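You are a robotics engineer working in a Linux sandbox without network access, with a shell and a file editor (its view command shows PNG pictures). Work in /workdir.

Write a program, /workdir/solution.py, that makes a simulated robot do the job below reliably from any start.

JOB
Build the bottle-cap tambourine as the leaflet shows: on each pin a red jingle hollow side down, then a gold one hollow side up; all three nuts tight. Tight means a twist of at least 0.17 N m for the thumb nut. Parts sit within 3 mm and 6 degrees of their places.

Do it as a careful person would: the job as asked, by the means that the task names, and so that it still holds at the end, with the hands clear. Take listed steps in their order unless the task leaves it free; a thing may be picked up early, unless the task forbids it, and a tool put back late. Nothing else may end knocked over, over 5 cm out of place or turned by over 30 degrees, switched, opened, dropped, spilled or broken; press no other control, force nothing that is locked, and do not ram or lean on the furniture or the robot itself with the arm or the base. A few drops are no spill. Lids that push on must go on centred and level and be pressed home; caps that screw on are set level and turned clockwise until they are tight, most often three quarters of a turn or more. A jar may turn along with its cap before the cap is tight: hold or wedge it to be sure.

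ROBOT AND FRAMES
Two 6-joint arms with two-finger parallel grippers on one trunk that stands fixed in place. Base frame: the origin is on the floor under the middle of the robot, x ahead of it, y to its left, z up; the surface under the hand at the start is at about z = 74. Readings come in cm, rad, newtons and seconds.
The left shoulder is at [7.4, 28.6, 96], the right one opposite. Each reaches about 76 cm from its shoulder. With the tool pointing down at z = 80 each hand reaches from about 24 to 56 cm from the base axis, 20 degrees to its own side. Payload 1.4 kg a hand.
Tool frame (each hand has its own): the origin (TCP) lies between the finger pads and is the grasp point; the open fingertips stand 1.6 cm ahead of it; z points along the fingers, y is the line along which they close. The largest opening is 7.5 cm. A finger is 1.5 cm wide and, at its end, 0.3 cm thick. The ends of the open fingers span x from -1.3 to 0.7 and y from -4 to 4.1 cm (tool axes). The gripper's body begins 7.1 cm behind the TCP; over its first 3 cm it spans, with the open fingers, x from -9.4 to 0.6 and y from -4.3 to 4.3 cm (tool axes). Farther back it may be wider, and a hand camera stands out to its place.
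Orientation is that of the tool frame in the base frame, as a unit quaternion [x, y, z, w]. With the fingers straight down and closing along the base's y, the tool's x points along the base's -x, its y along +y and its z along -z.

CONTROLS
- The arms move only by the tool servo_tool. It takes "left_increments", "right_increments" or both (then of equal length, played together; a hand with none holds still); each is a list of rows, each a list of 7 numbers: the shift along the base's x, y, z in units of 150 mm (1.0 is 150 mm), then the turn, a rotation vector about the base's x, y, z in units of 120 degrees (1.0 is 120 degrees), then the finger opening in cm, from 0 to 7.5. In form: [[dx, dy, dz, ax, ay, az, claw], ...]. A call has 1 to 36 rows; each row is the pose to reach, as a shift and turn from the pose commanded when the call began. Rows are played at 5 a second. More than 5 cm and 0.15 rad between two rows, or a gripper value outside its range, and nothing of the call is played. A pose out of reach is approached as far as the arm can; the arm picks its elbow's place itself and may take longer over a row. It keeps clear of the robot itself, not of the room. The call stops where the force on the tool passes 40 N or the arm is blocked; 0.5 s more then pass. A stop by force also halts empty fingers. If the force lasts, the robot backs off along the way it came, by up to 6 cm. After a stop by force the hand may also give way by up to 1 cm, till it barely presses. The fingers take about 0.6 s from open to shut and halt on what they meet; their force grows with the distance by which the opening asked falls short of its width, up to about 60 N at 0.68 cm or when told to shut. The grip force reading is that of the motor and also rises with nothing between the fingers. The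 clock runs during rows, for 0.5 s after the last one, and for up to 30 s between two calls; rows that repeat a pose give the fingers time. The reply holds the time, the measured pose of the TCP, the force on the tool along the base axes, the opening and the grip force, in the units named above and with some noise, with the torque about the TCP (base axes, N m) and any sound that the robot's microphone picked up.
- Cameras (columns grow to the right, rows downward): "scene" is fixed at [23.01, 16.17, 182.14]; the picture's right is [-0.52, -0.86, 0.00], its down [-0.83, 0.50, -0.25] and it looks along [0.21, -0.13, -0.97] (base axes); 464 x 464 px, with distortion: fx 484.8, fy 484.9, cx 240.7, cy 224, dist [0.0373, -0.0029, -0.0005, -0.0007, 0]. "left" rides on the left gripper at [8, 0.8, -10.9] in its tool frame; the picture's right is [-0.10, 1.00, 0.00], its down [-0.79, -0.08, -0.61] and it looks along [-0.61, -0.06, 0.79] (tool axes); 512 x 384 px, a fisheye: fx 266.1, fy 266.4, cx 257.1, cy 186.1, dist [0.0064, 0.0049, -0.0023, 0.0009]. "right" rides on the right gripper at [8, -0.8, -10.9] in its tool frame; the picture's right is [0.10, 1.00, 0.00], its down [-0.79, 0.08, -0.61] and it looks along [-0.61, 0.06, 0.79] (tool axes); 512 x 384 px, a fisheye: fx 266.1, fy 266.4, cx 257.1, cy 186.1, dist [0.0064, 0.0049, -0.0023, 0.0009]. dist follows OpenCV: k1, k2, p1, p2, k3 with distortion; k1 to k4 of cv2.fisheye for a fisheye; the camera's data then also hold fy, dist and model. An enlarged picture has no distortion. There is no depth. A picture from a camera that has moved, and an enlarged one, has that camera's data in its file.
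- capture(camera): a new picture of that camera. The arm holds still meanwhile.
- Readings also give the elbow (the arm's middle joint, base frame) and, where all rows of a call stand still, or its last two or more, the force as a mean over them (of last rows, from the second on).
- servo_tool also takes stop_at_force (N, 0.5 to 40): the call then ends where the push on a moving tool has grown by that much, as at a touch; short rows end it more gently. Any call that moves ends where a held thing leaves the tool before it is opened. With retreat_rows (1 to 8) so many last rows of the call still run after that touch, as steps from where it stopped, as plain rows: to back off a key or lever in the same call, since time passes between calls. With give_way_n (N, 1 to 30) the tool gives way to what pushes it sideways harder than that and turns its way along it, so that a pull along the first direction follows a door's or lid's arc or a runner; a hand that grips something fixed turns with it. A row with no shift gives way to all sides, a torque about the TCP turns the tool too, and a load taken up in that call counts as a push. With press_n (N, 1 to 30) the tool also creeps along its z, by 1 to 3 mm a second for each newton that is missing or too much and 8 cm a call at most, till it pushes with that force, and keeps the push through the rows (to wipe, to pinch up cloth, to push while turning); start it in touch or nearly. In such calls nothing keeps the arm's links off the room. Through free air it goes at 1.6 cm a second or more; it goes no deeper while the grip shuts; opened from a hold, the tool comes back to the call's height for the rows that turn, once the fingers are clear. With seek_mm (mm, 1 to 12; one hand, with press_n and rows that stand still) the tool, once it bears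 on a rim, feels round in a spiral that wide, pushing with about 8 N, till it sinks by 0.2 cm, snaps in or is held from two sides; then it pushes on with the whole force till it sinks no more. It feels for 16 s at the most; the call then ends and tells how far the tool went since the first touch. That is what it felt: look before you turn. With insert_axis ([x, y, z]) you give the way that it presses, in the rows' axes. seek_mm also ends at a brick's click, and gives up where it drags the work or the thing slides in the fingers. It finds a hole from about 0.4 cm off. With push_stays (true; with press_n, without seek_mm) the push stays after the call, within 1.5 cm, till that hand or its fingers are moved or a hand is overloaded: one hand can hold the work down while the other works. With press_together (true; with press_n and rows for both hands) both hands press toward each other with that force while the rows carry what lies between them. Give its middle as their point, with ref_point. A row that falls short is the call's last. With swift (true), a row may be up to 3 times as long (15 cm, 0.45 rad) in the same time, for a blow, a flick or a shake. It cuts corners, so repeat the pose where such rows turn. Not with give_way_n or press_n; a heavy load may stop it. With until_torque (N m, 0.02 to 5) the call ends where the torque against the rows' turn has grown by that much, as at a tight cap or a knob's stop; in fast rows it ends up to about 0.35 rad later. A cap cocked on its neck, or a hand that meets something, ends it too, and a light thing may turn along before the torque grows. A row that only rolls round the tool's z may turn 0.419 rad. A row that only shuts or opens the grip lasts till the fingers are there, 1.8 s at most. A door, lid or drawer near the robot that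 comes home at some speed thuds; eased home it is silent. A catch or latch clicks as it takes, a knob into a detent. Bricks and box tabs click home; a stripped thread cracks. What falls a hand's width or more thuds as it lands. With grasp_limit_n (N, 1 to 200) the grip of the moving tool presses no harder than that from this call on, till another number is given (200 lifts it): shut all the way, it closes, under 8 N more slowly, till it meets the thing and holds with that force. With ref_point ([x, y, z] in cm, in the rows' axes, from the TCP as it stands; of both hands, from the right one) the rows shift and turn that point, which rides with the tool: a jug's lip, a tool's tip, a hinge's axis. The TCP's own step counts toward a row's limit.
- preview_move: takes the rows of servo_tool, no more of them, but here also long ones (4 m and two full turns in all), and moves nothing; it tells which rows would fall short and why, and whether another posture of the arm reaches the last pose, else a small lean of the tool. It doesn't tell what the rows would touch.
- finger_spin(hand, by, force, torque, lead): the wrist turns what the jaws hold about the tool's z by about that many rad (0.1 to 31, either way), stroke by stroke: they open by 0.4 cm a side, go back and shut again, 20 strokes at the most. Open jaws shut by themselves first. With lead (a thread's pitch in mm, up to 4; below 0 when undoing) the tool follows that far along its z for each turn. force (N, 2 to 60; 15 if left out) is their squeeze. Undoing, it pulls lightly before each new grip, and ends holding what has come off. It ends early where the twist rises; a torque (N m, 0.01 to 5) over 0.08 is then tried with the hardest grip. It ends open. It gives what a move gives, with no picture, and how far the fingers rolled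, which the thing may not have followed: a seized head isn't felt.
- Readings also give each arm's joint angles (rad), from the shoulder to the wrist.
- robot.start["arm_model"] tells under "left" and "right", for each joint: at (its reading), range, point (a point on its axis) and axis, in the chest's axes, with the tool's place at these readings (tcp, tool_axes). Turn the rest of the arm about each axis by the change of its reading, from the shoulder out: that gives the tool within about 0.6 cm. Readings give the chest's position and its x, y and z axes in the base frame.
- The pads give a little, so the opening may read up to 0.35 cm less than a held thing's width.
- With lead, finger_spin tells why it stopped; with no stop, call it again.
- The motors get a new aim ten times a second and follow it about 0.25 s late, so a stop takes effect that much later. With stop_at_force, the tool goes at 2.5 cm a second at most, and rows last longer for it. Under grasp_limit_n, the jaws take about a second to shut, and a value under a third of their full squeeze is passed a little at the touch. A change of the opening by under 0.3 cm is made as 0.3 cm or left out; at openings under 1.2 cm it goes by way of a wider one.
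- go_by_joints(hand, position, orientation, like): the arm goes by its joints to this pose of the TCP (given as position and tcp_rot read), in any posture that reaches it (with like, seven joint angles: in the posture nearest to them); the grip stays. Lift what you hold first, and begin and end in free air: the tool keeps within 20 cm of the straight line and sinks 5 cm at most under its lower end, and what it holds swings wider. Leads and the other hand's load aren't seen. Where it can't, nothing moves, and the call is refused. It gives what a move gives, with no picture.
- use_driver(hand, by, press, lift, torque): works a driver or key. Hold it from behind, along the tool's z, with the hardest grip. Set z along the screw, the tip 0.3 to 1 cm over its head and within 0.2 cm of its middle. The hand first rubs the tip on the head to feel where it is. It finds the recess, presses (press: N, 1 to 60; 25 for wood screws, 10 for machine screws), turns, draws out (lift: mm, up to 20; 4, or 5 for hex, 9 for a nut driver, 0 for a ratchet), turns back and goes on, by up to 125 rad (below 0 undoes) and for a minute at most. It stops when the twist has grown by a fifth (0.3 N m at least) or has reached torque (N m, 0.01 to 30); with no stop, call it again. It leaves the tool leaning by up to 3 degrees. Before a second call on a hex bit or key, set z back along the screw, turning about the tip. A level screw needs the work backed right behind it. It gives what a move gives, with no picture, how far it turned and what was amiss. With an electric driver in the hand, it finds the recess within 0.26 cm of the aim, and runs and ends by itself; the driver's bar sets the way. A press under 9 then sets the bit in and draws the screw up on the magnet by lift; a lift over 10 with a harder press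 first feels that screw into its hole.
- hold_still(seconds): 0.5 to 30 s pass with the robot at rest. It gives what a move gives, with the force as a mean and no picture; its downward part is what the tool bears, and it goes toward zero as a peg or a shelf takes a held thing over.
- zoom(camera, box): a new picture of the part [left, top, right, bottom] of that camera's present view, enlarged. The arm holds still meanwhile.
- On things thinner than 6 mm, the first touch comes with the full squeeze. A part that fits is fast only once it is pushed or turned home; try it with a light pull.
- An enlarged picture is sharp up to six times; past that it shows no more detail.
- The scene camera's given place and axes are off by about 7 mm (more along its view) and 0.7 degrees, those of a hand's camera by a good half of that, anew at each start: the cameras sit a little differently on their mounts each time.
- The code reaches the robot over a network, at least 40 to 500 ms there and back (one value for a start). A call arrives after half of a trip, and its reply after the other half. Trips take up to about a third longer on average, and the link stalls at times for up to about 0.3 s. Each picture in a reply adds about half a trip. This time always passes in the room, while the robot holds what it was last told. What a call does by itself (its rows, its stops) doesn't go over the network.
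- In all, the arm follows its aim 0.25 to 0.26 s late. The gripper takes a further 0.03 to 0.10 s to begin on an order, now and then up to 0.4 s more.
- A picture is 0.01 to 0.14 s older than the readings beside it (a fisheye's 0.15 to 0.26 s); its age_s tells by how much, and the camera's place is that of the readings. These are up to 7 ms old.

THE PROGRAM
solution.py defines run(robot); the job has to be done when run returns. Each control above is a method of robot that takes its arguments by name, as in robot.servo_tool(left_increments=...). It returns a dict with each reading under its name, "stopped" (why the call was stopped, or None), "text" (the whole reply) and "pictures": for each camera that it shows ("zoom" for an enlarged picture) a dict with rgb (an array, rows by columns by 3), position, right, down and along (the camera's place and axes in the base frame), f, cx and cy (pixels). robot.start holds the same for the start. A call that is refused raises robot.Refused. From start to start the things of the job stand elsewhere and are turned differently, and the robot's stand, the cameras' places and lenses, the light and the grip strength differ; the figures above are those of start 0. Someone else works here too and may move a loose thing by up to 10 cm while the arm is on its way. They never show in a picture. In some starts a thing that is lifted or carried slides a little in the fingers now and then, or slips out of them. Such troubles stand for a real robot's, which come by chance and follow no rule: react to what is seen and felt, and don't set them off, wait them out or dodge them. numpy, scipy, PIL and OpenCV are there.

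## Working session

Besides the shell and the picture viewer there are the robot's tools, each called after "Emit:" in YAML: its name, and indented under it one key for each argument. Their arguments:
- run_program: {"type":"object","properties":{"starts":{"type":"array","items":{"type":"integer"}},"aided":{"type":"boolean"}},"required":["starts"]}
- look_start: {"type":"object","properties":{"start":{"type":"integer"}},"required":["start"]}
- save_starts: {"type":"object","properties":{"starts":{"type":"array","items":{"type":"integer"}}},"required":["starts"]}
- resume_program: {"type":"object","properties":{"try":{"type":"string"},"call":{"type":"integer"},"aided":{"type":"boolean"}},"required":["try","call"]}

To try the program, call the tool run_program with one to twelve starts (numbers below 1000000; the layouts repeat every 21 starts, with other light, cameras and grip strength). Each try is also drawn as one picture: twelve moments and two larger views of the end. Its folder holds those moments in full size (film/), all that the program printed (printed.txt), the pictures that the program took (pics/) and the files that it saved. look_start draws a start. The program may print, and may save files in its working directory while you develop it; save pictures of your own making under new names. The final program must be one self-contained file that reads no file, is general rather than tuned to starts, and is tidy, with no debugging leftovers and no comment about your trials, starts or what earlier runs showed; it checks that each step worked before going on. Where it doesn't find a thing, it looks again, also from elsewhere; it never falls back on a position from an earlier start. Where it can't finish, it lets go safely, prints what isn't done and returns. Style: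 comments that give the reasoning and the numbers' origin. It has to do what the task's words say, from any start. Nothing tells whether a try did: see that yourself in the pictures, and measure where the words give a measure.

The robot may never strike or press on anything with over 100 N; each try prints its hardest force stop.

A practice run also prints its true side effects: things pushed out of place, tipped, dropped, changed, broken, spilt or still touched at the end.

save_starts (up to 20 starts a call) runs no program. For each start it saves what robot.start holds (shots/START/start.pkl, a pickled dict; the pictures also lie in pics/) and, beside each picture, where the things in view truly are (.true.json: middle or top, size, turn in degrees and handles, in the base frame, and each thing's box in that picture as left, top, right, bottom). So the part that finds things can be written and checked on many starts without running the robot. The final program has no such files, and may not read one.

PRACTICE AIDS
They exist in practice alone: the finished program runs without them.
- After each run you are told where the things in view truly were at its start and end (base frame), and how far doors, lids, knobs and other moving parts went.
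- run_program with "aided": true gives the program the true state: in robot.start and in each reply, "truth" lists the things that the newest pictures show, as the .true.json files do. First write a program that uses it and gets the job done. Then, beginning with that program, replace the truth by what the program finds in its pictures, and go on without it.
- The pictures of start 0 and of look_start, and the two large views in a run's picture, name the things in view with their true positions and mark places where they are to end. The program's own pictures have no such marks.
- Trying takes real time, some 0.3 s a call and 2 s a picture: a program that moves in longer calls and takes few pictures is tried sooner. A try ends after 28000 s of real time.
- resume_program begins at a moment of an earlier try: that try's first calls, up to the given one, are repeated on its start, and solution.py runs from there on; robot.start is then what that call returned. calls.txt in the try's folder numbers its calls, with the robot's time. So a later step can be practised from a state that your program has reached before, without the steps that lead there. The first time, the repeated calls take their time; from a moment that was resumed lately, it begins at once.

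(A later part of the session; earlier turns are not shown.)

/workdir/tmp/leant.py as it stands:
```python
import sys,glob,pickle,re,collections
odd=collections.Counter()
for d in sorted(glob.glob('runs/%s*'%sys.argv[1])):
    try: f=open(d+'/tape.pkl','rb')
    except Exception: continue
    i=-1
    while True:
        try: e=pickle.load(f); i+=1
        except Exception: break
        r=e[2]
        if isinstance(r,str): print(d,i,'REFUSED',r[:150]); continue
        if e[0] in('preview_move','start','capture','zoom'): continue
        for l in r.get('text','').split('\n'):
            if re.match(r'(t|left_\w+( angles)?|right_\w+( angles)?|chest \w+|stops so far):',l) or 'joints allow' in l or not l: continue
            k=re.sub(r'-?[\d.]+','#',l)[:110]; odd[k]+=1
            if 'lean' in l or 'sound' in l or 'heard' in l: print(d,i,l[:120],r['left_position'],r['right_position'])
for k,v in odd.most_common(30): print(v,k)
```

Emit:
run_program:
  starts: [117,118,119,120,121,122,123,124,125,129,130,136]

```text
start 117: the program ran to its end; ended at 1747 s after 825 calls; force stops 0; side effects: none; picture: runs/030_start117/film.png
truly, at the start (base frame, cm): pinned hoop middle [54.0, 1.6, 76.6], turned -92.0 degrees; teal hoop middle [61.1, 29.5, 75.9], turned -86.0 degrees; red jingle middle [49.9, -19.1, 76.5], turned -65.0 degrees; gold jingle middle [55.0, -16.7, 77.0], turned -65.0 degrees; red jingle middle [52.2, -23.8, 76.5], turned -42.0 degrees; gold jingle middle [57.2, -21.4, 77.0], turned -42.0 degrees; red jingle middle [54.4, -28.5, 76.5], turned -19.0 degrees; gold jingle middle [59.5, -26.1, 77.0], turned -19.0 degrees; red jingle middle [56.6, -33.2, 76.5], turned 4.0 degrees; gold jingle middle [61.7, -30.8, 77.0],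 turned 4.0 degrees; red jingle middle [58.9, -37.9, 76.5], turned 27.0 degrees; gold jingle middle [63.9, -35.5, 77.0], turned 27.0 degrees; spacer bead middle [45.3, 28.3, 75.1], turned -90.0 degrees; spacer bead middle [37.6, 31.9, 75.1], turned 88.0 degrees; spacer bead middle [34.7, 22.6, 75.1], turned 139.0 degrees; thumb nut middle [37.4, -13.0, 74.4], turned -124.0 degrees
truly, at the end (base frame, cm): pinned hoop middle [40.8, -3.9, 76.6], turned 147.0 degrees; teal hoop middle [40.7, -3.8, 77.5], turned 147.0 degrees; red jingle middle [33.8, 0.7, 75.2], turned -171.0 degrees; gold jingle middle [33.8, 0.7, 75.9], turned -168.0 degrees; red jingle middle [32.5, -5.6, 75.2], turned -140.0 degrees; gold jingle middle [32.5, -5.6, 75.9], turned -145.0 degrees; red jingle middle [42.4, -12.1, 75.2], turned -156.0 degrees; gold jingle middle [42.5, -12.0, 75.9], turned -107.0 degrees; red jingle middle [47.8, -8.5, 75.2], turned -56.0 degrees; gold jingle middle [47.8, -8.5, 75.9], turned -69.0 degrees; red jingle middle [45.2, 3.1, 75.2], turned -38.0 degrees; gold jingle middle [45.2, 3.1, 75.9], turned -39.0 degrees; spacer bead middle [36.2, -10.8, 76.0], turned 140.0 degrees; spacer bead middle [48.8, -2.2, 76.0], turned -77.0 degrees; spacer bead middle [39.1, 4.3, 76.0], turned -14.0 degrees; thumb nut middle [48.9, -2.2, 78.4], turned 122.0 degrees
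The tambourine is built, with all three nuts tight.

start 118: the program ran to its end; ended at 1660 s after 784 calls; force stops 0; side effects: none; picture: runs/030_start118/film.png
truly, at the start (base frame, cm): pinned hoop middle [48.6, 0.6, 76.6], turned -91.0 degrees; teal hoop middle [47.6, 25.9, 75.9], turned -116.0 degrees; red jingle middle [45.4, -15.1, 76.5], turned -94.0 degrees; gold jingle middle [51.0, -15.5, 77.0], turned -94.0 degrees; red jingle middle [45.1, -20.3, 76.5], turned -71.0 degrees; gold jingle middle [50.7, -20.6, 77.0], turned -71.0 degrees; red jingle middle [44.8, -25.5, 76.5], turned -48.0 degrees; gold jingle middle [50.4, -25.8, 77.0], turned -48.0 degrees; red jingle middle [44.4, -30.7, 76.5], turned -25.0 degrees; gold jingle middle [50.0, -31.0, 77.0], turned -25.0 degrees; red jingle middle [44.1, -35.8, 76.5], turned -2.0 degrees; gold jingle middle [49.7, -36.2, 77.0], turned -2.0 degrees; spacer bead middle [31.4, 32.9, 75.1], turned -91.0 degrees; spacer bead middle [27.6, 40.6, 75.1], turned -84.0 degrees; spacer bead middle [33.6, -3.6, 75.1], turned 38.0 degrees; thumb nut middle [34.5, 9.2, 74.4], turned 88.0 degrees
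truly, at the end (base frame, cm): pinned hoop middle [41.0, -1.0, 76.6], turned 144.0 degrees; teal hoop middle [40.9, -0.9, 77.5], turned 99.0 degrees; red jingle middle [34.2, 4.0, 75.2], turned 149.0 degrees; gold jingle middle [34.2, 4.0, 75.9], turned 155.0 degrees; red jingle middle [32.6, -2.2, 75.2], turned -179.0 degrees; gold jingle middle [32.6, -2.2, 75.9], turned -179.0 degrees; red jingle middle [42.2, -9.3, 75.2], turned -83.0 degrees; gold jingle middle [42.2, -9.3, 75.9], turned -138.0 degrees; red jingle middle [47.7, -6.0, 75.2], turned -105.0 degrees; gold jingle middle [47.7, -6.0, 75.9], turned -103.0 degrees; red jingle middle [45.9, 5.6, 75.2], turned -72.0 degrees; gold jingle middle [45.8, 5.6, 75.9], turned -72.0 degrees; spacer bead middle [36.0, -7.7, 76.0], turned 103.0 degrees; spacer bead middle [49.1, 0.2, 76.0], turned 87.0 degrees; spacer bead middle [39.7, 7.2, 76.0], turned -115.0 degrees; thumb nut middle [39.7, 7.2, 78.4], turned 78.0 degrees
Trouble: the left fingers shut at 0.0 cm instead of 2.5
The tambourine is built, with all three nuts tight.

start 119: the program ran to its end; ended at 1693 s after 835 calls; force stops 0; side effects: none; picture: runs/030_start119/film.png
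truly, at the start (base frame, cm): pinned hoop middle [60.2, 6.4, 76.6], turned 36.0 degrees; teal hoop middle [63.0, 34.7, 75.9], turned -81.0 degrees; red jingle middle [47.3, -13.3, 76.5], turned -87.0 degrees; gold jingle middle [52.9, -13.0, 77.0], turned -87.0 degrees; red jingle middle [47.6, -18.5, 76.5], turned -64.0 degrees; gold jingle middle [53.2, -18.2, 77.0], turned -64.0 degrees; red jingle middle [47.8, -23.7, 76.5], turned -41.0 degrees; gold jingle middle [53.4, -23.4, 77.0], turned -41.0 degrees; red jingle middle [48.1, -28.9, 76.5], turned -18.0 degrees; gold jingle middle [53.7, -28.6, 77.0], turned -18.0 degrees; red jingle middle [48.4, -34.1, 76.5], turned 5.0 degrees; gold jingle middle [53.9, -33.8, 77.0], turned 5.0 degrees; spacer bead middle [47.4, 25.2, 75.1], turned -162.0 degrees; spacer bead middle [40.2, 45.3, 75.1], turned 80.0 degrees; spacer bead middle [40.8, 18.8, 75.1], turned 120.0 degrees; thumb nut middle [62.8, -40.3, 74.4], turned -172.0 degrees
truly, at the end (base frame, cm): pinned hoop middle [44.8, -0.4, 76.6], turned 138.0 degrees; teal hoop middle [44.8, -0.3, 77.5], turned 2.0 degrees; red jingle middle [38.5, 5.1, 75.2], turned 36.0 degrees; gold jingle middle [38.5, 5.1, 75.9], turned 36.0 degrees; red jingle middle [36.4, -0.9, 75.2], turned 33.0 degrees; gold jingle middle [36.4, -0.9, 75.9], turned 67.0 degrees; red jingle middle [45.2, -8.8, 75.2], turned 95.0 degrees; gold jingle middle [45.2, -8.8, 75.9], turned 95.0 degrees; red jingle middle [51.0, -5.9, 75.2], turned 121.0 degrees; gold jingle middle [50.9, -6.0, 75.9], turned 117.0 degrees; red jingle middle [50.3, 5.9, 75.2], turned 141.0 degrees; gold jingle middle [50.3, 5.9, 75.9], turned 141.0 degrees; spacer bead middle [39.2, -6.5, 76.0], turned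 -90.0 degrees; spacer bead middle [53.0, 0.1, 76.0], turned 113.0 degrees; spacer bead middle [44.3, 8.0, 76.0], turned -151.0 degrees; thumb nut middle [44.3, 7.9, 78.4], turned -147.0 degrees
Trouble: stopped in row 6 (left hand): the held thing left the tool; the commanded pose is now the measured one
Trouble: the right arm cannot reach [ 38.3 -42.4  77.7]
The tambourine is built, with all three nuts tight.

start 120: the program ran to its end; ended at 1731 s after 913 calls; force stops 1, the hardest at 40 N; side effects: none; picture: runs/030_start120/film.png
truly, at the start (base frame, cm): pinned hoop middle [55.6, -3.4, 76.6], turned 7.0 degrees; teal hoop middle [52.3, 24.1, 75.9], turned -91.0 degrees; red jingle middle [45.7, -27.7, 76.5], turned -88.0 degrees; gold jingle middle [51.3, -27.5, 77.0], turned -88.0 degrees; red jingle middle [45.9, -32.9, 76.5], turned -65.0 degrees; gold jingle middle [51.5, -32.7, 77.0], turned -65.0 degrees; red jingle middle [46.0, -38.1, 76.5], turned -42.0 degrees; gold jingle middle [51.6, -37.9, 77.0], turned -42.0 degrees; red jingle middle [46.2, -43.3, 76.5], turned -19.0 degrees; gold jingle middle [51.8, -43.1, 77.0], turned -19.0 degrees; red jingle middle [46.4, -48.5, 76.5], turned 4.0 degrees; gold jingle middle [52.0, -48.3, 77.0], turned 4.0 degrees; spacer bead middle [30.1, 15.8, 75.1], turned -116.0 degrees; spacer bead middle [36.1, -3.1, 75.1], turned 140.0 degrees; spacer bead middle [30.4, 28.5, 75.1], turned 165.0 degrees; thumb nut middle [39.2, -16.2, 74.4], turned 34.0 degrees
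truly, at the end (base frame, cm): pinned hoop middle [47.6, -5.3, 76.6], turned 143.0 degrees; teal hoop middle [47.6, -5.3, 77.5], turned 8.0 degrees; red jingle middle [41.0, -0.3, 75.2], turned 78.0 degrees; gold jingle middle [41.0, -0.3, 75.9], turned 78.0 degrees; red jingle middle [39.3, -6.6, 75.2], turned 109.0 degrees; gold jingle middle [39.3, -6.6, 75.9], turned 109.0 degrees; red jingle middle [48.7, -13.7, 75.2], turned 144.0 degrees; gold jingle middle [48.7, -13.7, 75.9], turned 144.0 degrees; red jingle middle [54.1, -10.5, 75.2], turned 165.0 degrees; gold jingle middle [54.1, -10.5, 75.9], turned 165.0 degrees; red jingle middle [52.7, 1.3, 75.2], turned -169.0 degrees; gold jingle middle [52.7, 1.2, 75.9], turned -164.0 degrees; spacer bead middle [42.5, -11.9, 76.0], turned 34.0 degrees; spacer bead middle [46.5, 2.9, 76.0], turned -117.0 degrees; spacer bead middle [55.8, -4.2, 76.0], turned -128.0 degrees; thumb nut middle [46.5, 2.9, 78.4], turned -4.0 degrees
Trouble: stopped in row 1 (left hand): the force on the tool passed its limit at 40 N (the readings are from after the stop); the commanded pose is now the measured one
The tambourine is built, with all three nuts tight.

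start 121: the program ran to its end; ended at 1670 s after 864 calls; force stops 0; side effects: none; picture: runs/030_start121/film.png
truly, at the start (base frame, cm): pinned hoop middle [52.6, -11.0, 76.6], turned -80.0 degrees; teal hoop middle [65.0, 21.1, 75.9], turned -98.0 degrees; red jingle middle [46.2, -31.3, 76.5], turned -95.0 degrees; gold jingle middle [51.7, -31.7, 77.0], turned -95.0 degrees; red jingle middle [45.7, -36.5, 76.5], turned -72.0 degrees; gold jingle middle [51.3, -36.9, 77.0], turned -72.0 degrees; red jingle middle [45.3, -41.7, 76.5], turned -49.0 degrees; gold jingle middle [50.9, -42.1, 77.0], turned -49.0 degrees; red jingle middle [44.9, -46.8, 76.5], turned -26.0 degrees; gold jingle middle [50.5, -47.3, 77.0], turned -26.0 degrees; red jingle middle [44.5, -52.0, 76.5], turned -3.0 degrees; gold jingle middle [50.0, -52.5, 77.0], turned -3.0 degrees; spacer bead middle [49.2, 12.0, 75.1], turned 8.0 degrees; spacer bead middle [56.6, 4.6, 75.1], turned 17.0 degrees; spacer bead middle [39.0, 30.6, 75.1], turned -43.0 degrees; thumb nut middle [71.6, -53.1, 74.4], turned 56.0 degrees
truly, at the end (base frame, cm): pinned hoop middle [43.4, -9.3, 76.6], turned 127.0 degrees; teal hoop middle [43.5, -9.2, 77.5], turned 82.0 degrees; red jingle middle [38.3, -2.6, 75.2], turned 135.0 degrees; gold jingle middle [38.3, -2.6, 75.9], turned 135.0 degrees; red jingle middle [35.1, -8.1, 75.2], turned 167.0 degrees; gold jingle middle [35.1, -8.1, 75.9], turned 167.0 degrees; red jingle middle [42.3, -17.6, 75.2], turned -153.0 degrees; gold jingle middle [42.3, -17.6, 75.9], turned -153.0 degrees; red jingle middle [48.6, -15.8, 75.2], turned -115.0 degrees; gold jingle middle [48.5, -15.9, 75.9], turned -119.0 degrees; red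 jingle middle [49.9, -4.2, 75.2], turned -95.0 degrees; gold jingle middle [49.9, -4.2, 75.9], turned -95.0 degrees; spacer bead middle [36.8, -14.3, 76.0], turned -160.0 degrees; spacer bead middle [44.5, -1.0, 76.0], turned -159.0 degrees; spacer bead middle [51.6, -10.4, 76.0], turned 115.0 degrees; thumb nut middle [36.8, -14.4, 78.4], turned 174.0 degrees
The tambourine is built, with all three nuts tight.

start 122: the program ran to its end; ended at 1822 s after 854 calls; force stops 0; side effects: none; picture: runs/030_start122/film.png
truly, at the start (base frame, cm): pinned hoop middle [44.7, 5.5, 76.6], turned -6.0 degrees; teal hoop middle [49.8, 34.8, 75.9], turned -75.0 degrees; red jingle middle [44.9, -14.7, 76.5], turned -88.0 degrees; gold jingle middle [50.5, -14.4, 77.0], turned -88.0 degrees; red jingle middle [45.1, -19.8, 76.5], turned -65.0 degrees; gold jingle middle [50.7, -19.6, 77.0], turned -65.0 degrees; red jingle middle [45.3, -25.0, 76.5], turned -42.0 degrees; gold jingle middle [50.9, -24.8, 77.0], turned -42.0 degrees; red jingle middle [45.5, -30.2, 76.5], turned -19.0 degrees; gold jingle middle [51.1, -30.0, 77.0], turned -19.0 degrees; red jingle middle [45.7, -35.4, 76.5], turned 4.0 degrees; gold jingle middle [51.3, -35.2, 77.0], turned 4.0 degrees; spacer bead middle [33.5, 29.6, 75.1], turned 3.0 degrees; spacer bead middle [30.8, 21.6, 75.1], turned 179.0 degrees; spacer bead middle [27.3, 26.3, 75.1], turned 147.0 degrees; thumb nut middle [58.4, -39.7, 74.4], turned 119.0 degrees
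truly, at the end (base frame, cm): pinned hoop middle [39.3, -0.2, 76.6], turned 149.0 degrees; teal hoop middle [39.4, -0.1, 77.5], turned 59.0 degrees; red jingle middle [32.1, 4.2, 75.2], turned 84.0 degrees; gold jingle middle [32.1, 4.2, 75.9], turned 86.0 degrees; red jingle middle [31.2, -2.1, 75.2], turned 121.0 degrees; gold jingle middle [31.2, -2.1, 75.9], turned 121.0 degrees; red jingle middle [41.3, -8.3, 75.2], turned 160.0 degrees; gold jingle middle [41.3, -8.3, 75.9], turned 160.0 degrees; red jingle middle [46.4, -4.6, 75.2], turned -172.0 degrees; gold jingle middle [46.4, -4.6, 75.9], turned -169.0 degrees; red jingle middle [43.7, 7.0, 75.2], turned -152.0 degrees; gold jingle middle [43.7, 6.9, 75.9], turned -156.0 degrees; spacer bead middle [47.4, 1.8, 76.0], turned 109.0 degrees; spacer bead middle [37.4, 8.0, 76.0], turned -48.0 degrees; spacer bead middle [35.0, -7.2, 76.0], turned -76.0 degrees; thumb nut middle [35.0, -7.3, 78.4], turned -89.0 degrees
The tambourine is built, with all three nuts tight.

start 123: the program ran to its end; ended at 1428 s after 635 calls; force stops 0; side effects: none; picture: runs/030_start123/film.png
truly, at the start (base frame, cm): pinned hoop middle [55.1, 1.0, 76.6], turned 93.0 degrees; teal hoop middle [62.7, 24.5, 75.9], turned -88.0 degrees; red jingle middle [49.1, -26.3, 76.5], turned -94.0 degrees; gold jingle middle [54.7, -26.8, 77.0], turned -94.0 degrees; red jingle middle [48.7, -31.5, 76.5], turned -71.0 degrees; gold jingle middle [54.3, -32.0, 77.0], turned -71.0 degrees; red jingle middle [48.3, -36.7, 76.5], turned -48.0 degrees; gold jingle middle [53.9, -37.1, 77.0], turned -48.0 degrees; red jingle middle [47.9, -41.9, 76.5], turned -25.0 degrees; gold jingle middle [53.5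, -42.3, 77.0], turned -25.0 degrees; red jingle middle [47.5, -47.1, 76.5], turned -2.0 degrees; gold jingle middle [53.1, -47.5, 77.0], turned -2.0 degrees; spacer bead middle [47.7, 27.4, 75.1], turned 119.0 degrees; spacer bead middle [58.3, 42.3, 75.1], turned 68.0 degrees; spacer bead middle [38.6, -13.7, 75.1], turned -43.0 degrees; thumb nut middle [68.4, -13.5, 74.4], turned 124.0 degrees
truly, at the end (base frame, cm): pinned hoop middle [45.4, -3.3, 76.6], turned 144.0 degrees; teal hoop middle [45.3, -3.4, 77.5], turned -36.0 degrees; red jingle middle [38.6, 1.8, 75.2], turned -13.0 degrees; gold jingle middle [38.6, 1.7, 75.9], turned -8.0 degrees; red jingle middle [37.2, -4.5, 75.2], turned 24.0 degrees; gold jingle middle [37.2, -4.5, 75.9], turned 24.0 degrees; red jingle middle [46.7, -11.4, 75.2], turned 44.0 degrees; gold jingle middle [46.7, -11.4, 75.9], turned 45.0 degrees; red jingle middle [52.0, -8.1, 75.2], turned 66.0 degrees; gold jingle middle [52.0, -8.1, 75.9], turned 66.0 degrees; red jingle middle [50.3, 3.5, 75.2], turned 127.0 degrees; gold jingle middle [50.2, 3.5, 75.9], turned 101.0 degrees; spacer bead middle [40.4, -9.9, 76.0], turned 110.0 degrees; spacer bead middle [53.6, -2.1, 76.0], turned 66.0 degrees; spacer bead middle [44.2, 4.9, 76.0], turned 32.0 degrees; thumb nut middle [68.4, -13.5, 74.4], turned 124.0 degrees
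Trouble: stopped in row 4 (right hand): the held thing left the tool; the commanded pose is now the measured one
Trouble: the left arm fell short
Trouble: stopped in row 1 (right hand): the held thing left the tool; the commanded pose is now the measured one
Trouble: the left arm fell short
Trouble: stopped in row 9 (right hand): the held thing left the tool; the commanded pose is now the measured one
Trouble: the left arm fell short
Not done: tightening a nut; a nut; tightening a nut; a nut; tightening a nut

start 124: the program ran to its end; ended at 1888 s after 824 calls; force stops 0; side effects: none; picture: runs/030_start124/film.png
truly, at the start (base frame, cm): pinned hoop middle [51.5, 3.1, 76.6], turned -66.0 degrees; teal hoop middle [50.8, 37.3, 75.9], turned -74.0 degrees; red jingle middle [47.8, -17.5, 76.5], turned -87.0 degrees; gold jingle middle [53.4, -17.2, 77.0], turned -87.0 degrees; red jingle middle [48.1, -22.7, 76.5], turned -64.0 degrees; gold jingle middle [53.7, -22.4, 77.0], turned -64.0 degrees; red jingle middle [48.4, -27.9, 76.5], turned -41.0 degrees; gold jingle middle [54.0, -27.6, 77.0], turned -41.0 degrees; red jingle middle [48.7, -33.1, 76.5], turned -18.0 degrees; gold jingle middle [54.2, -32.8, 77.0], turned -18.0 degrees; red jingle middle [48.9, -38.2, 76.5], turned 5.0 degrees; gold jingle middle [54.5, -37.9, 77.0], turned 5.0 degrees; spacer bead middle [44.3, 21.5, 75.1], turned 157.0 degrees; spacer bead middle [34.9, 42.8, 75.1], turned 137.0 degrees; spacer bead middle [29.0, 20.0, 75.1], turned -7.0 degrees; thumb nut middle [68.3, -30.4, 74.4], turned 30.0 degrees
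truly, at the end (base frame, cm): pinned hoop middle [43.9, -5.1, 76.6], turned 147.0 degrees; teal hoop middle [43.8, -5.0, 77.5], turned 102.0 degrees; red jingle middle [36.8, -0.6, 75.2], turned 134.0 degrees; gold jingle middle [36.8, -0.6, 75.9], turned 134.0 degrees; red jingle middle [35.7, -6.8, 75.2], turned 164.0 degrees; gold jingle middle [35.7, -6.8, 75.9], turned 164.0 degrees; red jingle middle [45.6, -13.3, 75.2], turned -154.0 degrees; gold jingle middle [45.6, -13.3, 75.9], turned -155.0 degrees; red jingle middle [50.9, -9.7, 75.2], turned -119.0 degrees; gold jingle middle [50.9, -9.7, 75.9], turned -121.0 degrees; red jingle middle [48.4, 1.8, 75.2], turned -96.0 degrees; gold jingle middle [48.4, 1.7, 75.9], turned -100.0 degrees; spacer bead middle [42.1, 3.1, 76.0], turned -30.0 degrees; spacer bead middle [52.0, -3.3, 76.0], turned -82.0 degrees; spacer bead middle [39.4, -12.2, 76.0], turned 178.0 degrees; thumb nut middle [39.4, -12.1, 78.4], turned -179.0 degrees
The tambourine is built, with all three nuts tight.

start 125: the program ran to its end; ended at 1864 s after 840 calls; force stops 0; side effects: none; picture: runs/030_start125/film.png
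truly, at the start (base frame, cm): pinned hoop middle [47.0, 5.5, 76.6], turned -85.0 degrees; teal hoop middle [47.1, 33.9, 75.9], turned -103.0 degrees; red jingle middle [52.3, -11.3, 76.5], turned -86.0 degrees; gold jingle middle [57.9, -10.9, 77.0], turned -86.0 degrees; red jingle middle [52.7, -16.5, 76.5], turned -63.0 degrees; gold jingle middle [58.3, -16.1, 77.0], turned -63.0 degrees; red jingle middle [53.1, -21.7, 76.5], turned -40.0 degrees; gold jingle middle [58.7, -21.3, 77.0], turned -40.0 degrees; red jingle middle [53.5, -26.9, 76.5], turned -17.0 degrees; gold jingle middle [59.1, -26.5, 77.0], turned -17.0 degrees; red jingle middle [53.9, -32.1, 76.5], turned 6.0 degrees; gold jingle middle [59.5, -31.6, 77.0], turned 6.0 degrees; spacer bead middle [33.5, 10.5, 75.1], turned 175.0 degrees; spacer bead middle [31.2, 53.8, 75.1], turned -74.0 degrees; spacer bead middle [29.2, 43.9, 75.1], turned 24.0 degrees; thumb nut middle [30.4, -30.8, 74.4], turned 147.0 degrees
truly, at the end (base frame, cm): pinned hoop middle [40.7, -2.0, 76.6], turned 16.0 degrees; teal hoop middle [40.6, -1.9, 77.5], turned -29.0 degrees; red jingle middle [48.6, 0.2, 75.2], turned 26.0 degrees; gold jingle middle [48.6, 0.2, 75.9], turned 28.0 degrees; red jingle middle [44.6, 5.2, 75.2], turned 54.0 degrees; gold jingle middle [44.6, 5.2, 75.9], turned 58.0 degrees; red jingle middle [33.3, 2.0, 75.2], turned 37.0 degrees; red jingle middle [32.6, -4.4, 75.2], turned 131.0 degrees; gold jingle middle [32.6, -4.4, 75.9], turned 130.0 degrees; red jingle middle [42.9, -10.0, 75.2], turned 162.0 degrees; gold jingle middle [42.9, -10.1, 75.9], turned 154.0 degrees; spacer bead middle [36.7, -9.3, 76.0], turned -56.0 degrees; spacer bead middle [38.4, 6.0, 76.0], turned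 34.0 degrees; thumb nut middle [30.4, -30.8, 74.4], turned 147.0 degrees; thumb nut middle [47.9, -6.1, 78.4], turned 2.0 degrees; thumb nut middle [29.6, -13.0, 75.2], turned 31.0 degrees
Trouble: stopped in row 1 (right hand): the held thing left the tool; the commanded pose is now the measured one
Trouble: the right fingers shut at 3.4 cm instead of 2.5
Trouble: no nut is at [ 30. -13.]
Trouble: no nut is at [ 30. -13.]
Trouble: no nut is at [ 30. -13.]
Trouble: no nut is at [ 30. -13.]
Trouble: no nut is at [ 30. -13.]
Trouble: no nut is at [ 30. -13.]
Not done: a nut; tightening a nut; a nut; tightening a nut

start 129: the program ran to its end; ended at 1870 s after 883 calls; force stops 0; side effects: none; picture: runs/030_start129/film.png
truly, at the start (base frame, cm): pinned hoop middle [55.8, 6.4, 76.6], turned 96.0 degrees; teal hoop middle [46.5, 32.8, 75.9], turned -88.0 degrees; red jingle middle [41.0, -10.3, 76.5], turned -88.0 degrees; gold jingle middle [46.6, -10.2, 77.0], turned -88.0 degrees; red jingle middle [41.2, -15.5, 76.5], turned -65.0 degrees; gold jingle middle [46.8, -15.4, 77.0], turned -65.0 degrees; red jingle middle [41.3, -20.7, 76.5], turned -42.0 degrees; gold jingle middle [46.9, -20.6, 77.0], turned -42.0 degrees; red jingle middle [41.5, -25.9, 76.5], turned -19.0 degrees; gold jingle middle [47.0, -25.8, 77.0], turned -19.0 degrees; red jingle middle [41.6, -31.1, 76.5], turned 4.0 degrees; gold jingle middle [47.2, -31.0, 77.0], turned 4.0 degrees; spacer bead middle [41.8, 14.2, 75.1], turned -58.0 degrees; spacer bead middle [36.4, 10.9, 75.1], turned 178.0 degrees; spacer bead middle [30.6, 45.2, 75.1], turned 145.0 degrees; thumb nut middle [28.5, -18.2, 74.4], turned -94.0 degrees
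truly, at the end (base frame, cm): pinned hoop middle [34.1, 1.5, 76.6], turned -73.0 degrees; teal hoop middle [34.2, 1.6, 77.5], turned 62.0 degrees; red jingle middle [36.6, -6.4, 75.2], turned 119.0 degrees; gold jingle middle [36.6, -6.4, 75.9], turned 129.0 degrees; red jingle middle [41.5, -2.5, 75.2], turned 158.0 degrees; gold jingle middle [41.4, -2.4, 75.9], turned 161.0 degrees; red jingle middle [38.0, 9.0, 75.2], turned 179.0 degrees; gold jingle middle [38.0, 8.8, 75.9], turned 179.0 degrees; red jingle middle [31.6, 9.6, 75.2], turned -157.0 degrees; gold jingle middle [31.6, 9.6, 75.9], turned -157.0 degrees; red jingle middle [26.2, -1.0, 75.2], turned -121.0 degrees; gold jingle middle [26.2, -1.0, 75.9], turned -121.0 degrees; spacer bead middle [42.0, 3.8, 76.0], turned 120.0 degrees; spacer bead middle [30.2, -5.7, 76.0], turned 6.0 degrees; spacer bead middle [26.8, 5.5, 76.0], turned -97.0 degrees; thumb nut middle [42.1, 3.9, 78.4], turned 164.0 degrees
Trouble: no bead is at [35. 20.]
The tambourine is built, with all three nuts tight.

start 130: the program ran to its end; ended at 1806 s after 851 calls; force stops 0; side effects: none; picture: runs/030_start130/film.png
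truly, at the start (base frame, cm): pinned hoop middle [48.1, 12.4, 76.6], turned 8.0 degrees; teal hoop middle [50.9, 38.2, 75.9], turned -105.0 degrees; red jingle middle [46.5, -12.5, 76.5], turned -83.0 degrees; gold jingle middle [52.1, -11.9, 77.0], turned -83.0 degrees; red jingle middle [47.1, -17.7, 76.5], turned -60.0 degrees; gold jingle middle [52.7, -17.0, 77.0], turned -60.0 degrees; red jingle middle [47.7, -22.9, 76.5], turned -37.0 degrees; gold jingle middle [53.3, -22.2, 77.0], turned -37.0 degrees; red jingle middle [48.3, -28.0, 76.5], turned -14.0 degrees; gold jingle middle [53.9, -27.4, 77.0], turned -14.0 degrees; red jingle middle [48.9, -33.2, 76.5], turned 9.0 degrees; gold jingle middle [54.5, -32.5, 77.0], turned 9.0 degrees; spacer bead middle [27.8, 33.4, 75.1], turned -11.0 degrees; spacer bead middle [32.9, 22.7, 75.1], turned 77.0 degrees; spacer bead middle [32.9, 0.6, 75.1], turned 95.0 degrees; thumb nut middle [47.5, -44.4, 74.4], turned 165.0 degrees
truly, at the end (base frame, cm): pinned hoop middle [37.0, -2.0, 76.6], turned 152.0 degrees; teal hoop middle [37.1, -1.9, 77.5], turned -28.0 degrees; red jingle middle [29.6, 1.8, 75.2], turned 78.0 degrees; gold jingle middle [29.7, 1.8, 75.9], turned 78.0 degrees; red jingle middle [29.0, -4.5, 75.2], turned 113.0 degrees; gold jingle middle [29.1, -4.6, 75.9], turned 115.0 degrees; red jingle middle [39.5, -10.0, 75.2], turned 152.0 degrees; gold jingle middle [39.6, -10.0, 75.9], turned 152.0 degrees; red jingle middle [44.4, -6.0, 75.2], turned -179.0 degrees; gold jingle middle [44.4, -6.0, 75.9], turned -179.0 degrees; red jingle middle [40.9, 5.4, 75.2], turned -165.0 degrees; gold jingle middle [40.9, 5.4, 75.9], turned -165.0 degrees; spacer bead middle [44.9, 0.4, 76.0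], turned 72.0 degrees; spacer bead middle [33.1, -9.3, 76.0], turned -158.0 degrees; spacer bead middle [34.6, 5.9, 76.0], turned -135.0 degrees; thumb nut middle [33.1, -9.4, 78.4], turned -14.0 degrees
The tambourine is built, with all three nuts tight.

start 136: the program ran to its end; ended at 1919 s after 1028 calls; force stops 0; side effects: none; picture: runs/030_start136/film.png
truly, at the start (base frame, cm): pinned hoop middle [48.2, 12.6, 76.6], turned -168.0 degrees; teal hoop middle [47.9, 41.0, 75.9], turned -73.0 degrees; red jingle middle [37.2, -11.8, 76.5], turned -71.0 degrees; gold jingle middle [42.5, -10.0, 77.0], turned -71.0 degrees; red jingle middle [38.8, -16.7, 76.5], turned -48.0 degrees; gold jingle middle [44.1, -14.9, 77.0], turned -48.0 degrees; red jingle middle [40.5, -21.6, 76.5], turned -25.0 degrees; gold jingle middle [45.8, -19.9, 77.0], turned -25.0 degrees; red jingle middle [42.1, -26.6, 76.5], turned -2.0 degrees; gold jingle middle [47.4, -24.8, 77.0], turned -2.0 degrees; red jingle middle [43.8, -31.5, 76.5], turned 21.0 degrees; gold jingle middle [49.1, -29.7, 77.0], turned 21.0 degrees; spacer bead middle [30.3, 34.0, 75.1], turned 30.0 degrees; spacer bead middle [29.4, 54.9, 75.1], turned 86.0 degrees; spacer bead middle [29.9, 26.8, 75.1], turned -124.0 degrees; thumb nut middle [28.0, -5.8, 74.4], turned 156.0 degrees
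truly, at the end (base frame, cm): pinned hoop middle [34.3, 2.4, 76.6], turned -72.0 degrees; teal hoop middle [34.3, 2.5, 77.5], turned -27.0 degrees; red jingle middle [36.9, -5.4, 75.2], turned 45.0 degrees; gold jingle middle [36.8, -5.4, 75.9], turned 50.0 degrees; red jingle middle [41.8, -1.4, 75.2], turned 69.0 degrees; gold jingle middle [41.8, -1.4, 75.9], turned 69.0 degrees; red jingle middle [38.2, 9.9, 75.2], turned 95.0 degrees; gold jingle middle [38.2, 9.9, 75.9], turned 95.0 degrees; red jingle middle [31.7, 10.4, 75.2], turned 131.0 degrees; gold jingle middle [31.7, 10.3, 75.9], turned 131.0 degrees; red jingle middle [26.4, -0.3, 75.2], turned 174.0 degrees; spacer bead middle [42.3, 5.0, 76.0], turned 72.0 degrees; spacer bead middle [27.0, 6.2, 76.0], turned 103.0 degrees; spacer bead middle [30.6, -5.0, 76.0], turned -62.0 degrees; thumb nut middle [30.5, -5.0, 78.4], turned -97.0 degrees; thumb nut middle [26.9, 6.2, 78.4], turned -149.0 degrees
Trouble: the bolt's end is not in sight
Trouble: the bolt's end is not in sight
Trouble: the bolt's end is not in sight
The tambourine is built, with all three nuts tight.
```

```bash
cd /workdir; for s in 117 118 119 120 121 122 123 124 125 129 130 136; do echo "== $s"; grep -h "TEST\|SLID\|TROUBLE\|TIGHT\|BLOCKED\|turn over\|stand up\|on after" runs/030_start$s/log.txt | cut -c1-130 | tr '\n' '|' | sed 's/ idle [0-9.]* t [0-9.]*//g'; echo; done; ./py tmp/leant.py 030 | cut -c1-170
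```

```text
== 117
[338] TEST flip|[339] turn over [ 37.5 -17.5  74. ] right roll -1.0|[350] stand up right 0.8 roll -1.0 -0.35 [ 37.5 -17.5  74. ]|[361] TEST flipped|[494] TIGHT 0|[521]    BLOCKED|[532] SLID DOWN|[544] turn over [ 37.5 -17.5  74. ] right roll -1.0|[555] stand up right 0.8 roll -1.0 -0.35 [ 37.5 -17.5  74. ]|[686] TIGHT 6|[819] TIGHT 3|
== 118
[332] TEST flip|[336] turn over [30.  12.5 74. ] left roll -1.5|[342] TROUBLE ['a nut'] the left fingers shut at 0.0 cm instead of 2.5 |[507] TIGHT 0|[642] TIGHT 6|[778] TIGHT 3|
== 119
[295] TROUBLE ['the teal hoop'] stopped in row 6 (left hand): the held thing left the tool; the commanded pose is now the measured|[355] TEST flip|[357] turn over [ 37.5 -42.5  74. ] right roll 0.5|[363] TROUBLE ['a nut'] the right arm cannot reach [ 38.3 -42.4  77.7] |[547] TIGHT 6|[690] TIGHT 0|[829] TIGHT 3|
== 120
[269] TROUBLE ['a bead'] stopped in row 1 (left hand): the force on the tool passed its limit at 40 N (the readings are from after|[367] TEST flip|[369] turn over [ 35. -20.  74.] right roll -1.0|[381] stand up right 0.8 roll -1.0 -0.35 [ 35. -20.  74.]|[393] TEST flipped|[410]    BLOCKED|[525] TIGHT 6|[564]    BLOCKED|[582] SLID DOWN|[595] turn over [ 35.  -17.5  74. ] right roll -1.0|[608] stand up right 0.8 roll -1.0 -0.35 [ 35.  -17.5  74. ]|[637]    BLOCKED|[751] TIGHT 0|[782]    BLOCKED|[907] TIGHT 3|
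== 121
[341] TEST flip|[342] turn over [ 40.  -22.5  74. ] right roll -1.0|[354] stand up right 0.8 roll -1.0 -0.35 [ 40.  -22.5  74. ]|[366] TEST flipped|[378]    BLOCKED|[388] SLID DOWN|[399] turn over [ 40.  -22.5  74. ] right roll -1.0|[411] stand up right 0.8 roll -1.0 -0.35 [ 40.  -22.5  74. ]|[544] TIGHT 0|[694] TIGHT 6|[858] TIGHT 3|
== 122
[322] TEST flip|[324] turn over [ 35.  -17.5  74. ] right roll -1.5|[336] stand up right 0.8 roll -1.5 -0.35 [ 35.  -17.5  74. ]|[347] TEST flipped|[372]    BLOCKED|[390] SLID DOWN|[408] turn over [ 30.  -12.5  74. ] right roll 1.5|[420] stand up right 0.8 roll 1.5 -0.35 [ 30.  -12.5  74. ]|[560] TIGHT 6|[702] TIGHT 0|[848] TIGHT 3|
== 123
[321] TEST flip|[322] turn over [ 40. -25.  74.] right roll 1.0|[334] stand up right 0.8 roll 1.0 -0.35 [ 40. -25.  74.]|[345] TEST flipped|[371]    BLOCKED|[492] TROUBLE ['tightening a nut'] stopped in row 4 (right hand): the held thing left the tool; the commanded pose is now the meas|[508] TROUBLE ['tightening a nut'] the left arm fell short |[556] TROUBLE ['tightening a nut'] stopped in row 1 (right hand): the held thing left the tool; the commanded pose is now the meas|[571] TROUBLE ['tightening a nut'] the left arm fell short |[627] TROUBLE ['tightening a nut'] stopped in row 9 (right hand): the held thing left the tool; the commanded pose is now the meas|[633] TROUBLE ['tightening a nut'] the left arm fell short |
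== 124
[332] TEST flip|[333] turn over [ 37.5 -22.5  74. ] right roll -1.0|[345] stand up right 0.8 roll -1.0 -0.35 [ 37.5 -22.5  74. ]|[356] TEST flipped|[371] SLID DOWN|[384] turn over [ 35.  -17.5  74. ] right roll -1.0|[397] stand up right 0.8 roll -1.0 -0.35 [ 35.  -17.5  74. ]|[527] TIGHT 0|[673] TIGHT 6|[818] TIGHT 3|
== 125
[343] TEST flip|[349] turn over [ 30.  -12.5  74. ] right roll 1.5|[361] stand up right 0.8 roll 1.5 -0.35 [ 30.  -12.5  74. ]|[368] TROUBLE ['a nut'] stopped in row 1 (right hand): the held thing left the tool; the commanded pose is now the measured one |[541] TROUBLE ['tightening a nut'] the right fingers shut at 3.4 cm instead of 2.5 |[603] TIGHT 0|[623] stand up right -0.5 roll 1.5 0.65 [ 30. -15.  74.]|[625] TROUBLE ['a nut'] no nut is at [ 30. -13.] |[666] stand up right -0.5 roll 1.5 0.65 [ 30. -15.  74.]|[668] TROUBLE ['a nut'] no nut is at [ 30. -13.] |[710] stand up right -0.5 roll 1.5 0.65 [ 30. -15.  74.]|[712] TROUBLE ['a nut'] no nut is at [ 30. -13.] |[751] TROUBLE ['a nut'] no nut is at [ 30. -13.] |[792] stand up right -0.5 roll 1.5 0.65 [ 30. -15.  74.]|[794] TROUBLE ['a nut'] no nut is at [ 30. -13.] |[836] stand up right -0.5 roll 1.5 0.65 [ 30. -15.  74.]|[838] TROUBLE ['a nut'] no nut is at [ 30. -13.] |
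== 129
[278] TROUBLE ['a bead'] no bead is at [35. 20.] |[379] TEST flip|[381] turn over [ 37.5 -40.   74. ] right roll 0.5|[394] stand up right 0.8 roll 0.5 -0.35 [ 37.5 -40.   74. ]|[406] TEST flipped|[545] TIGHT 3|[574]    BLOCKED|[689] TIGHT 6|[720] SLID DOWN|[735] turn over [ 32.5 -20.   74. ] right roll 1.0|[746] stand up right 0.8 roll 1.0 -0.35 [ 32.5 -20.   74. ]|[877] TIGHT 0|
== 130
[337] TEST flip|[339] turn over [ 37.5 -42.5  74. ] right roll 0.5|[352] stand up right 0.8 roll 0.5 -0.35 [ 37.5 -42.5  74. ]|[363] TEST flipped|[498] TIGHT 6|[646] TIGHT 0|[673]    BLOCKED|[683] SLID DOWN|[700] turn over [ 35.  -22.5  74. ] right roll -0.5|[713] stand up right 0.8 roll -0.5 -0.35 [ 35.  -22.5  74. ]|[845] TIGHT 3|
== 136
[325] TEST flip|[335] turn over [ 30. -20.  74.] right roll -1.5|[348] stand up right 0.8 roll -1.5 -0.35 [ 30. -20.  74.]|[359] TEST flipped|[389] TROUBLE ['a nut'] the bolt's end is not in sight |[450] TROUBLE ['a nut'] the bolt's end is not in sight |[511] TROUBLE ['a nut'] the bolt's end is not in sight |[681] TIGHT 3|[823] TIGHT 6|[858] SLID DOWN|[875] turn over [ 30. -20.  74.] right roll -1.5|[888] stand up right 0.8 roll -1.5 -0.35 [ 30. -20.  74.]|[1022] TIGHT 0|
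1477 left_mean force: [#, #, #]
1477 right_mean force: [#, #, #]
4 stopped in row # (right hand): the held thing left the tool; the commanded pose is now the measured one
3 left hand out of reach, approached as far as the arm can: row # (row #: joint # at its end (# is at the should
1 stopped in row # (left hand): the held thing left the tool; the commanded pose is now the measured one
1 stopped in row # (left hand): the force on the tool passed its limit at # N (the readings are from after the s
```

```bash
cd /workdir && awk -F'[][]' '$2>=345' runs/030_start123/log.txt | cut -c1-200 | grep -v "grip off\|width\|red jingle\|gold jingle\|    bead" | head -120
```

```text
[345] TEST flipped
[345] slide [0. 0.] 57 right share 1.0 t 816.2
[347]    hoop [-0.21  0.26  0.1 ] [0.36 0.31 1.13] share 0.80 margin 1.0
[355]    hoop [-0.12  0.09  0.11] [0.14 0.15 1.48] share 0.79 margin 1.0
[355] nut from [ 49.37 -16.25  74.  ] right lean 0.0 roll 0.0 t 842.3
[357]    found nut 1 [ 0.05  0.08 -0.07] share 0.83
[361]    to post 3 roll 0.0
[363]    held [-0.03 -0.   -0.01] [-0.25  0.11 -0.  ] share 0.59
[364]    hoop [-0.06  0.04  0.09] [0.18 0.07 0.34] share 0.64 margin 0.0
[364]    bolt [-0.22  0.11  0.  ] share 0.83
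[364]    miss [[ 0.4  -0.09]]
[370]    hoop [0.03 0.04 0.12] [ 0.26 -0.01 -0.08] share 0.65 margin 0.0
[370]    bolt [-0.01 -0.02  0.  ] share 0.73
[370]    aimed 14.6 s [[-0.06 -0.04]]
[371]    down [-0.14 -0.04 -0.2 ] [-0.4, 0.0, 3.3]
[371]    BLOCKED
[374]    held [ 0.22 -0.   -0.08] [-0.19 -0.76  0.  ] share 0.52
[375]    hoop [-0.03 -0.01  0.12] [ 0.22  0.05 -0.11] share 0.61 margin 0.0
[375]    bolt [-0.01 -0.02  0.  ] share 0.70
[375]    miss [[-0.04  0.04]]
[377]    hoop [0.   0.   0.12] [ 0.24  0.03 -0.17] share 0.63 margin 0.0
[377]    bolt [-0.01 -0.03  0.  ] share 0.87
[377]    aimed 3.8 s [[0.04 0.02]]
[378]    down [-0.01  0.01 -0.73] [3.2, 2.4, 1.2]
[381]    found nut 1 [ 0.12 -0.02  0.01] share 0.86
[381] checkpoint
[385]    found nut 1 [0.05 0.   0.06] share 0.73
[388]       turns 0.57 torque 0.09 [-0.01 -0.16 -0.06] 2.27 t 919.5
[392]    found nut 1 [-0.09  0.08  0.11] share 0.75
[395]       turns 1.15 torque 0.05 [ 0.1  -0.07  0.15] 2.43 t 934.6
[399]    found nut 1 [0.09 0.04 0.09] share 0.68
[402]       turns 1.72 torque 0.05 [-0.13 -0.16 -0.06] 2.27 t 949.6
[406]    found nut 1 [-0.22  0.04  0.12] share 0.75
[409]       turns 2.29 torque 0.08 [-0.02 -0.04  0.09] 2.43 t 964.6
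[413]    found nut 1 [-0.04 -0.    0.11] share 0.69
[416]       turns 2.86 torque 0.09 [-0.02  0.01  0.11] 2.27 t 979.4
[420]    found nut 1 [-0.07  0.08  0.09] share 0.72
[423]       turns 3.44 torque 0.09 [0.15 0.02 0.26] 2.43 t 994.6
[427]    found nut 1 [0.12 0.08 0.11] share 0.75
[430]       turns 4.01 torque 0.08 [-0.15 -0.08 -0.11] 2.27 t 1009.4
[434]    found nut 1 [-0.26  0.23  0.1 ] share 0.67
[437]       turns 4.58 torque 0.07 [ 0.11 -0.14  0.13] 2.43 t 1024.4
[441]    found nut 1 [0.04 0.01 0.1 ] share 0.67
[444]       turns 5.16 torque 0.05 [-0.07 -0.07  0.02] 2.27 t 1039.4
[448]    hoop [ 0.32 -0.44  0.23] [-0.38  0.12 -3.29] share 0.85 margin 1.0
[450]    hold 0 [ 0.42 -0.43 -0.01] [1.4, 1.5, 6.3]
[455]    found nut 1 [-0.12  0.12  0.11] share 0.64
[458]       turns 5.55 torque 0.06 [ 0.03 -0.12  0.08] 2.24 t 1066.0
[459]       turns 5.60 torque 0.08 [ 0.02 -0.1   0.1 ] 2.24 t 1067.2
[463]    found nut 1 [0.01 0.01 0.1 ] share 0.73
[466]       turns 6.00 torque 0.07 [ 0.22 -0.26 -0.05] 2.4 t 1079.9
[467]       turns 6.05 torque 0.10 [ 0.17 -0.26 -0.03] 2.4 t 1081.2
[471]    found nut 1 [-0.01 -0.01  0.02] share 0.65
[474]       turns 6.42 torque 0.20 [ 0.15 -0.21 -0.15] 2.24 t 1093.7
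[475]       turns 6.49 torque 0.20 [-0.01 -0.1  -0.16] 2.24 t 1095.4
[479]    found nut 1 [-0.14  0.05  0.  ] share 0.70
[482]       turns 6.73 torque 0.27 [-0.11 -0.2   0.02] 2.24 t 1108.2
[483]       turns 6.88 torque 0.37 [-0.12  0.    0.12] 2.24 t 1110.6
[484]       turns 6.94 torque 0.36 [-0.26  0.14  0.12] 2.24 t 1112.1
[488]    found nut 1 [-0.33  0.23 -0.02] share 0.75
[491]       turns 7.01 torque 0.33 [0.18 0.21 0.2 ] 2.24 t 1123.3
[492]    ARM stopped in row 4 (right hand): the held thing left the tool; the commanded pose is now the measured one []
[492] TROUBLE ['tightening a nut'] stopped in row 4 (right hand): the held thing left the tool; the commanded pose is now the measured one 
[492] checkpoint
[508]    ARM None ['left hand out of reach, approached as far as the arm can: row 4 (row 4: joint 4 at its end (1 is at the shoulder); short by 0.9 cm and 0.035 rad)']
[508] TROUBLE ['tightening a nut'] the left arm fell short 
[508] checkpoint
[542] hoop [45.36 -2.48 74.9 ] 141
[542]     nut [[68.0, -13.0, 74.0], [40.0, -25.0, 74.0]]
[546]    hoop [ 0.   -0.1   0.28] [-0.36  0.11  1.2 ] share 0.86 margin 1.0
[548]    hold 0 [-0.07 -0.47 -0.05] [-10.4, 3.6, 8.2]
[551]    found nut 1 [ 0.06  0.12 -0.05] share 0.72
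[554]       turns 7.41 torque 0.25 [-0.06  0.06 -0.04] 2.24 t 1256.8
[555]       turns 7.58 torque 0.03 [-0.38 -0.49 -0.08] 1.95 t 1259.5
[556]    ARM stopped in row 1 (right hand): the held thing left the tool; the commanded pose is now the measured one []
[556] TROUBLE ['tightening a nut'] stopped in row 1 (right hand): the held thing left the tool; the commanded pose is now the measured one 
[556] checkpoint
[571]    ARM None ['left hand out of reach, approached as far as the arm can: row 4 (row 4: joint 4 at its end (1 is at the shoulder); short by 1.9 cm and 0.07 rad)']
[571] TROUBLE ['tightening a nut'] the left arm fell short 
[571] checkpoint
[605] hoop [45.1  -2.24 74.9 ] 133
[605]     nut [[68.0, -13.0, 74.0], [40.0, -25.0, 74.0]]
[605] slide [0. 0.] 15 right share 1.0 t 1362.0
[607]    hoop [-0.04  0.13  0.13] [0.51 0.21 1.02] share 0.76 margin 1.0
[615]    hoop [-0.01  0.03  0.13] [0.39 0.28 0.36] share 0.76 margin 1.0
[619]    hoop [ 0.13 -0.12  0.27] [-0.39  0.09  0.46] share 0.85 margin 1.0
[621]    hold 0 [-0.16 -0.28 -0.06] [-10.1, 3.4, 9.0]
[624]    found nut 1 [ 0.11  0.09 -0.05] share 0.70
[627]    ARM stopped in row 9 (right hand): the held thing left the tool; the commanded pose is now the measured one []
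[627] TROUBLE ['tightening a nut'] stopped in row 9 (right hand): the held thing left the tool; the commanded pose is now the measured one 
[627] checkpoint
[633]    ARM None ['left hand out of reach, approached as far as the arm can: row 11 (row 11: joint 4 at its end (1 is at the shoulder); short by 1.2 cm and 0.017 rad)']
[633] TROUBLE ['tightening a nut'] the left arm fell short 
[633] checkpoint
```

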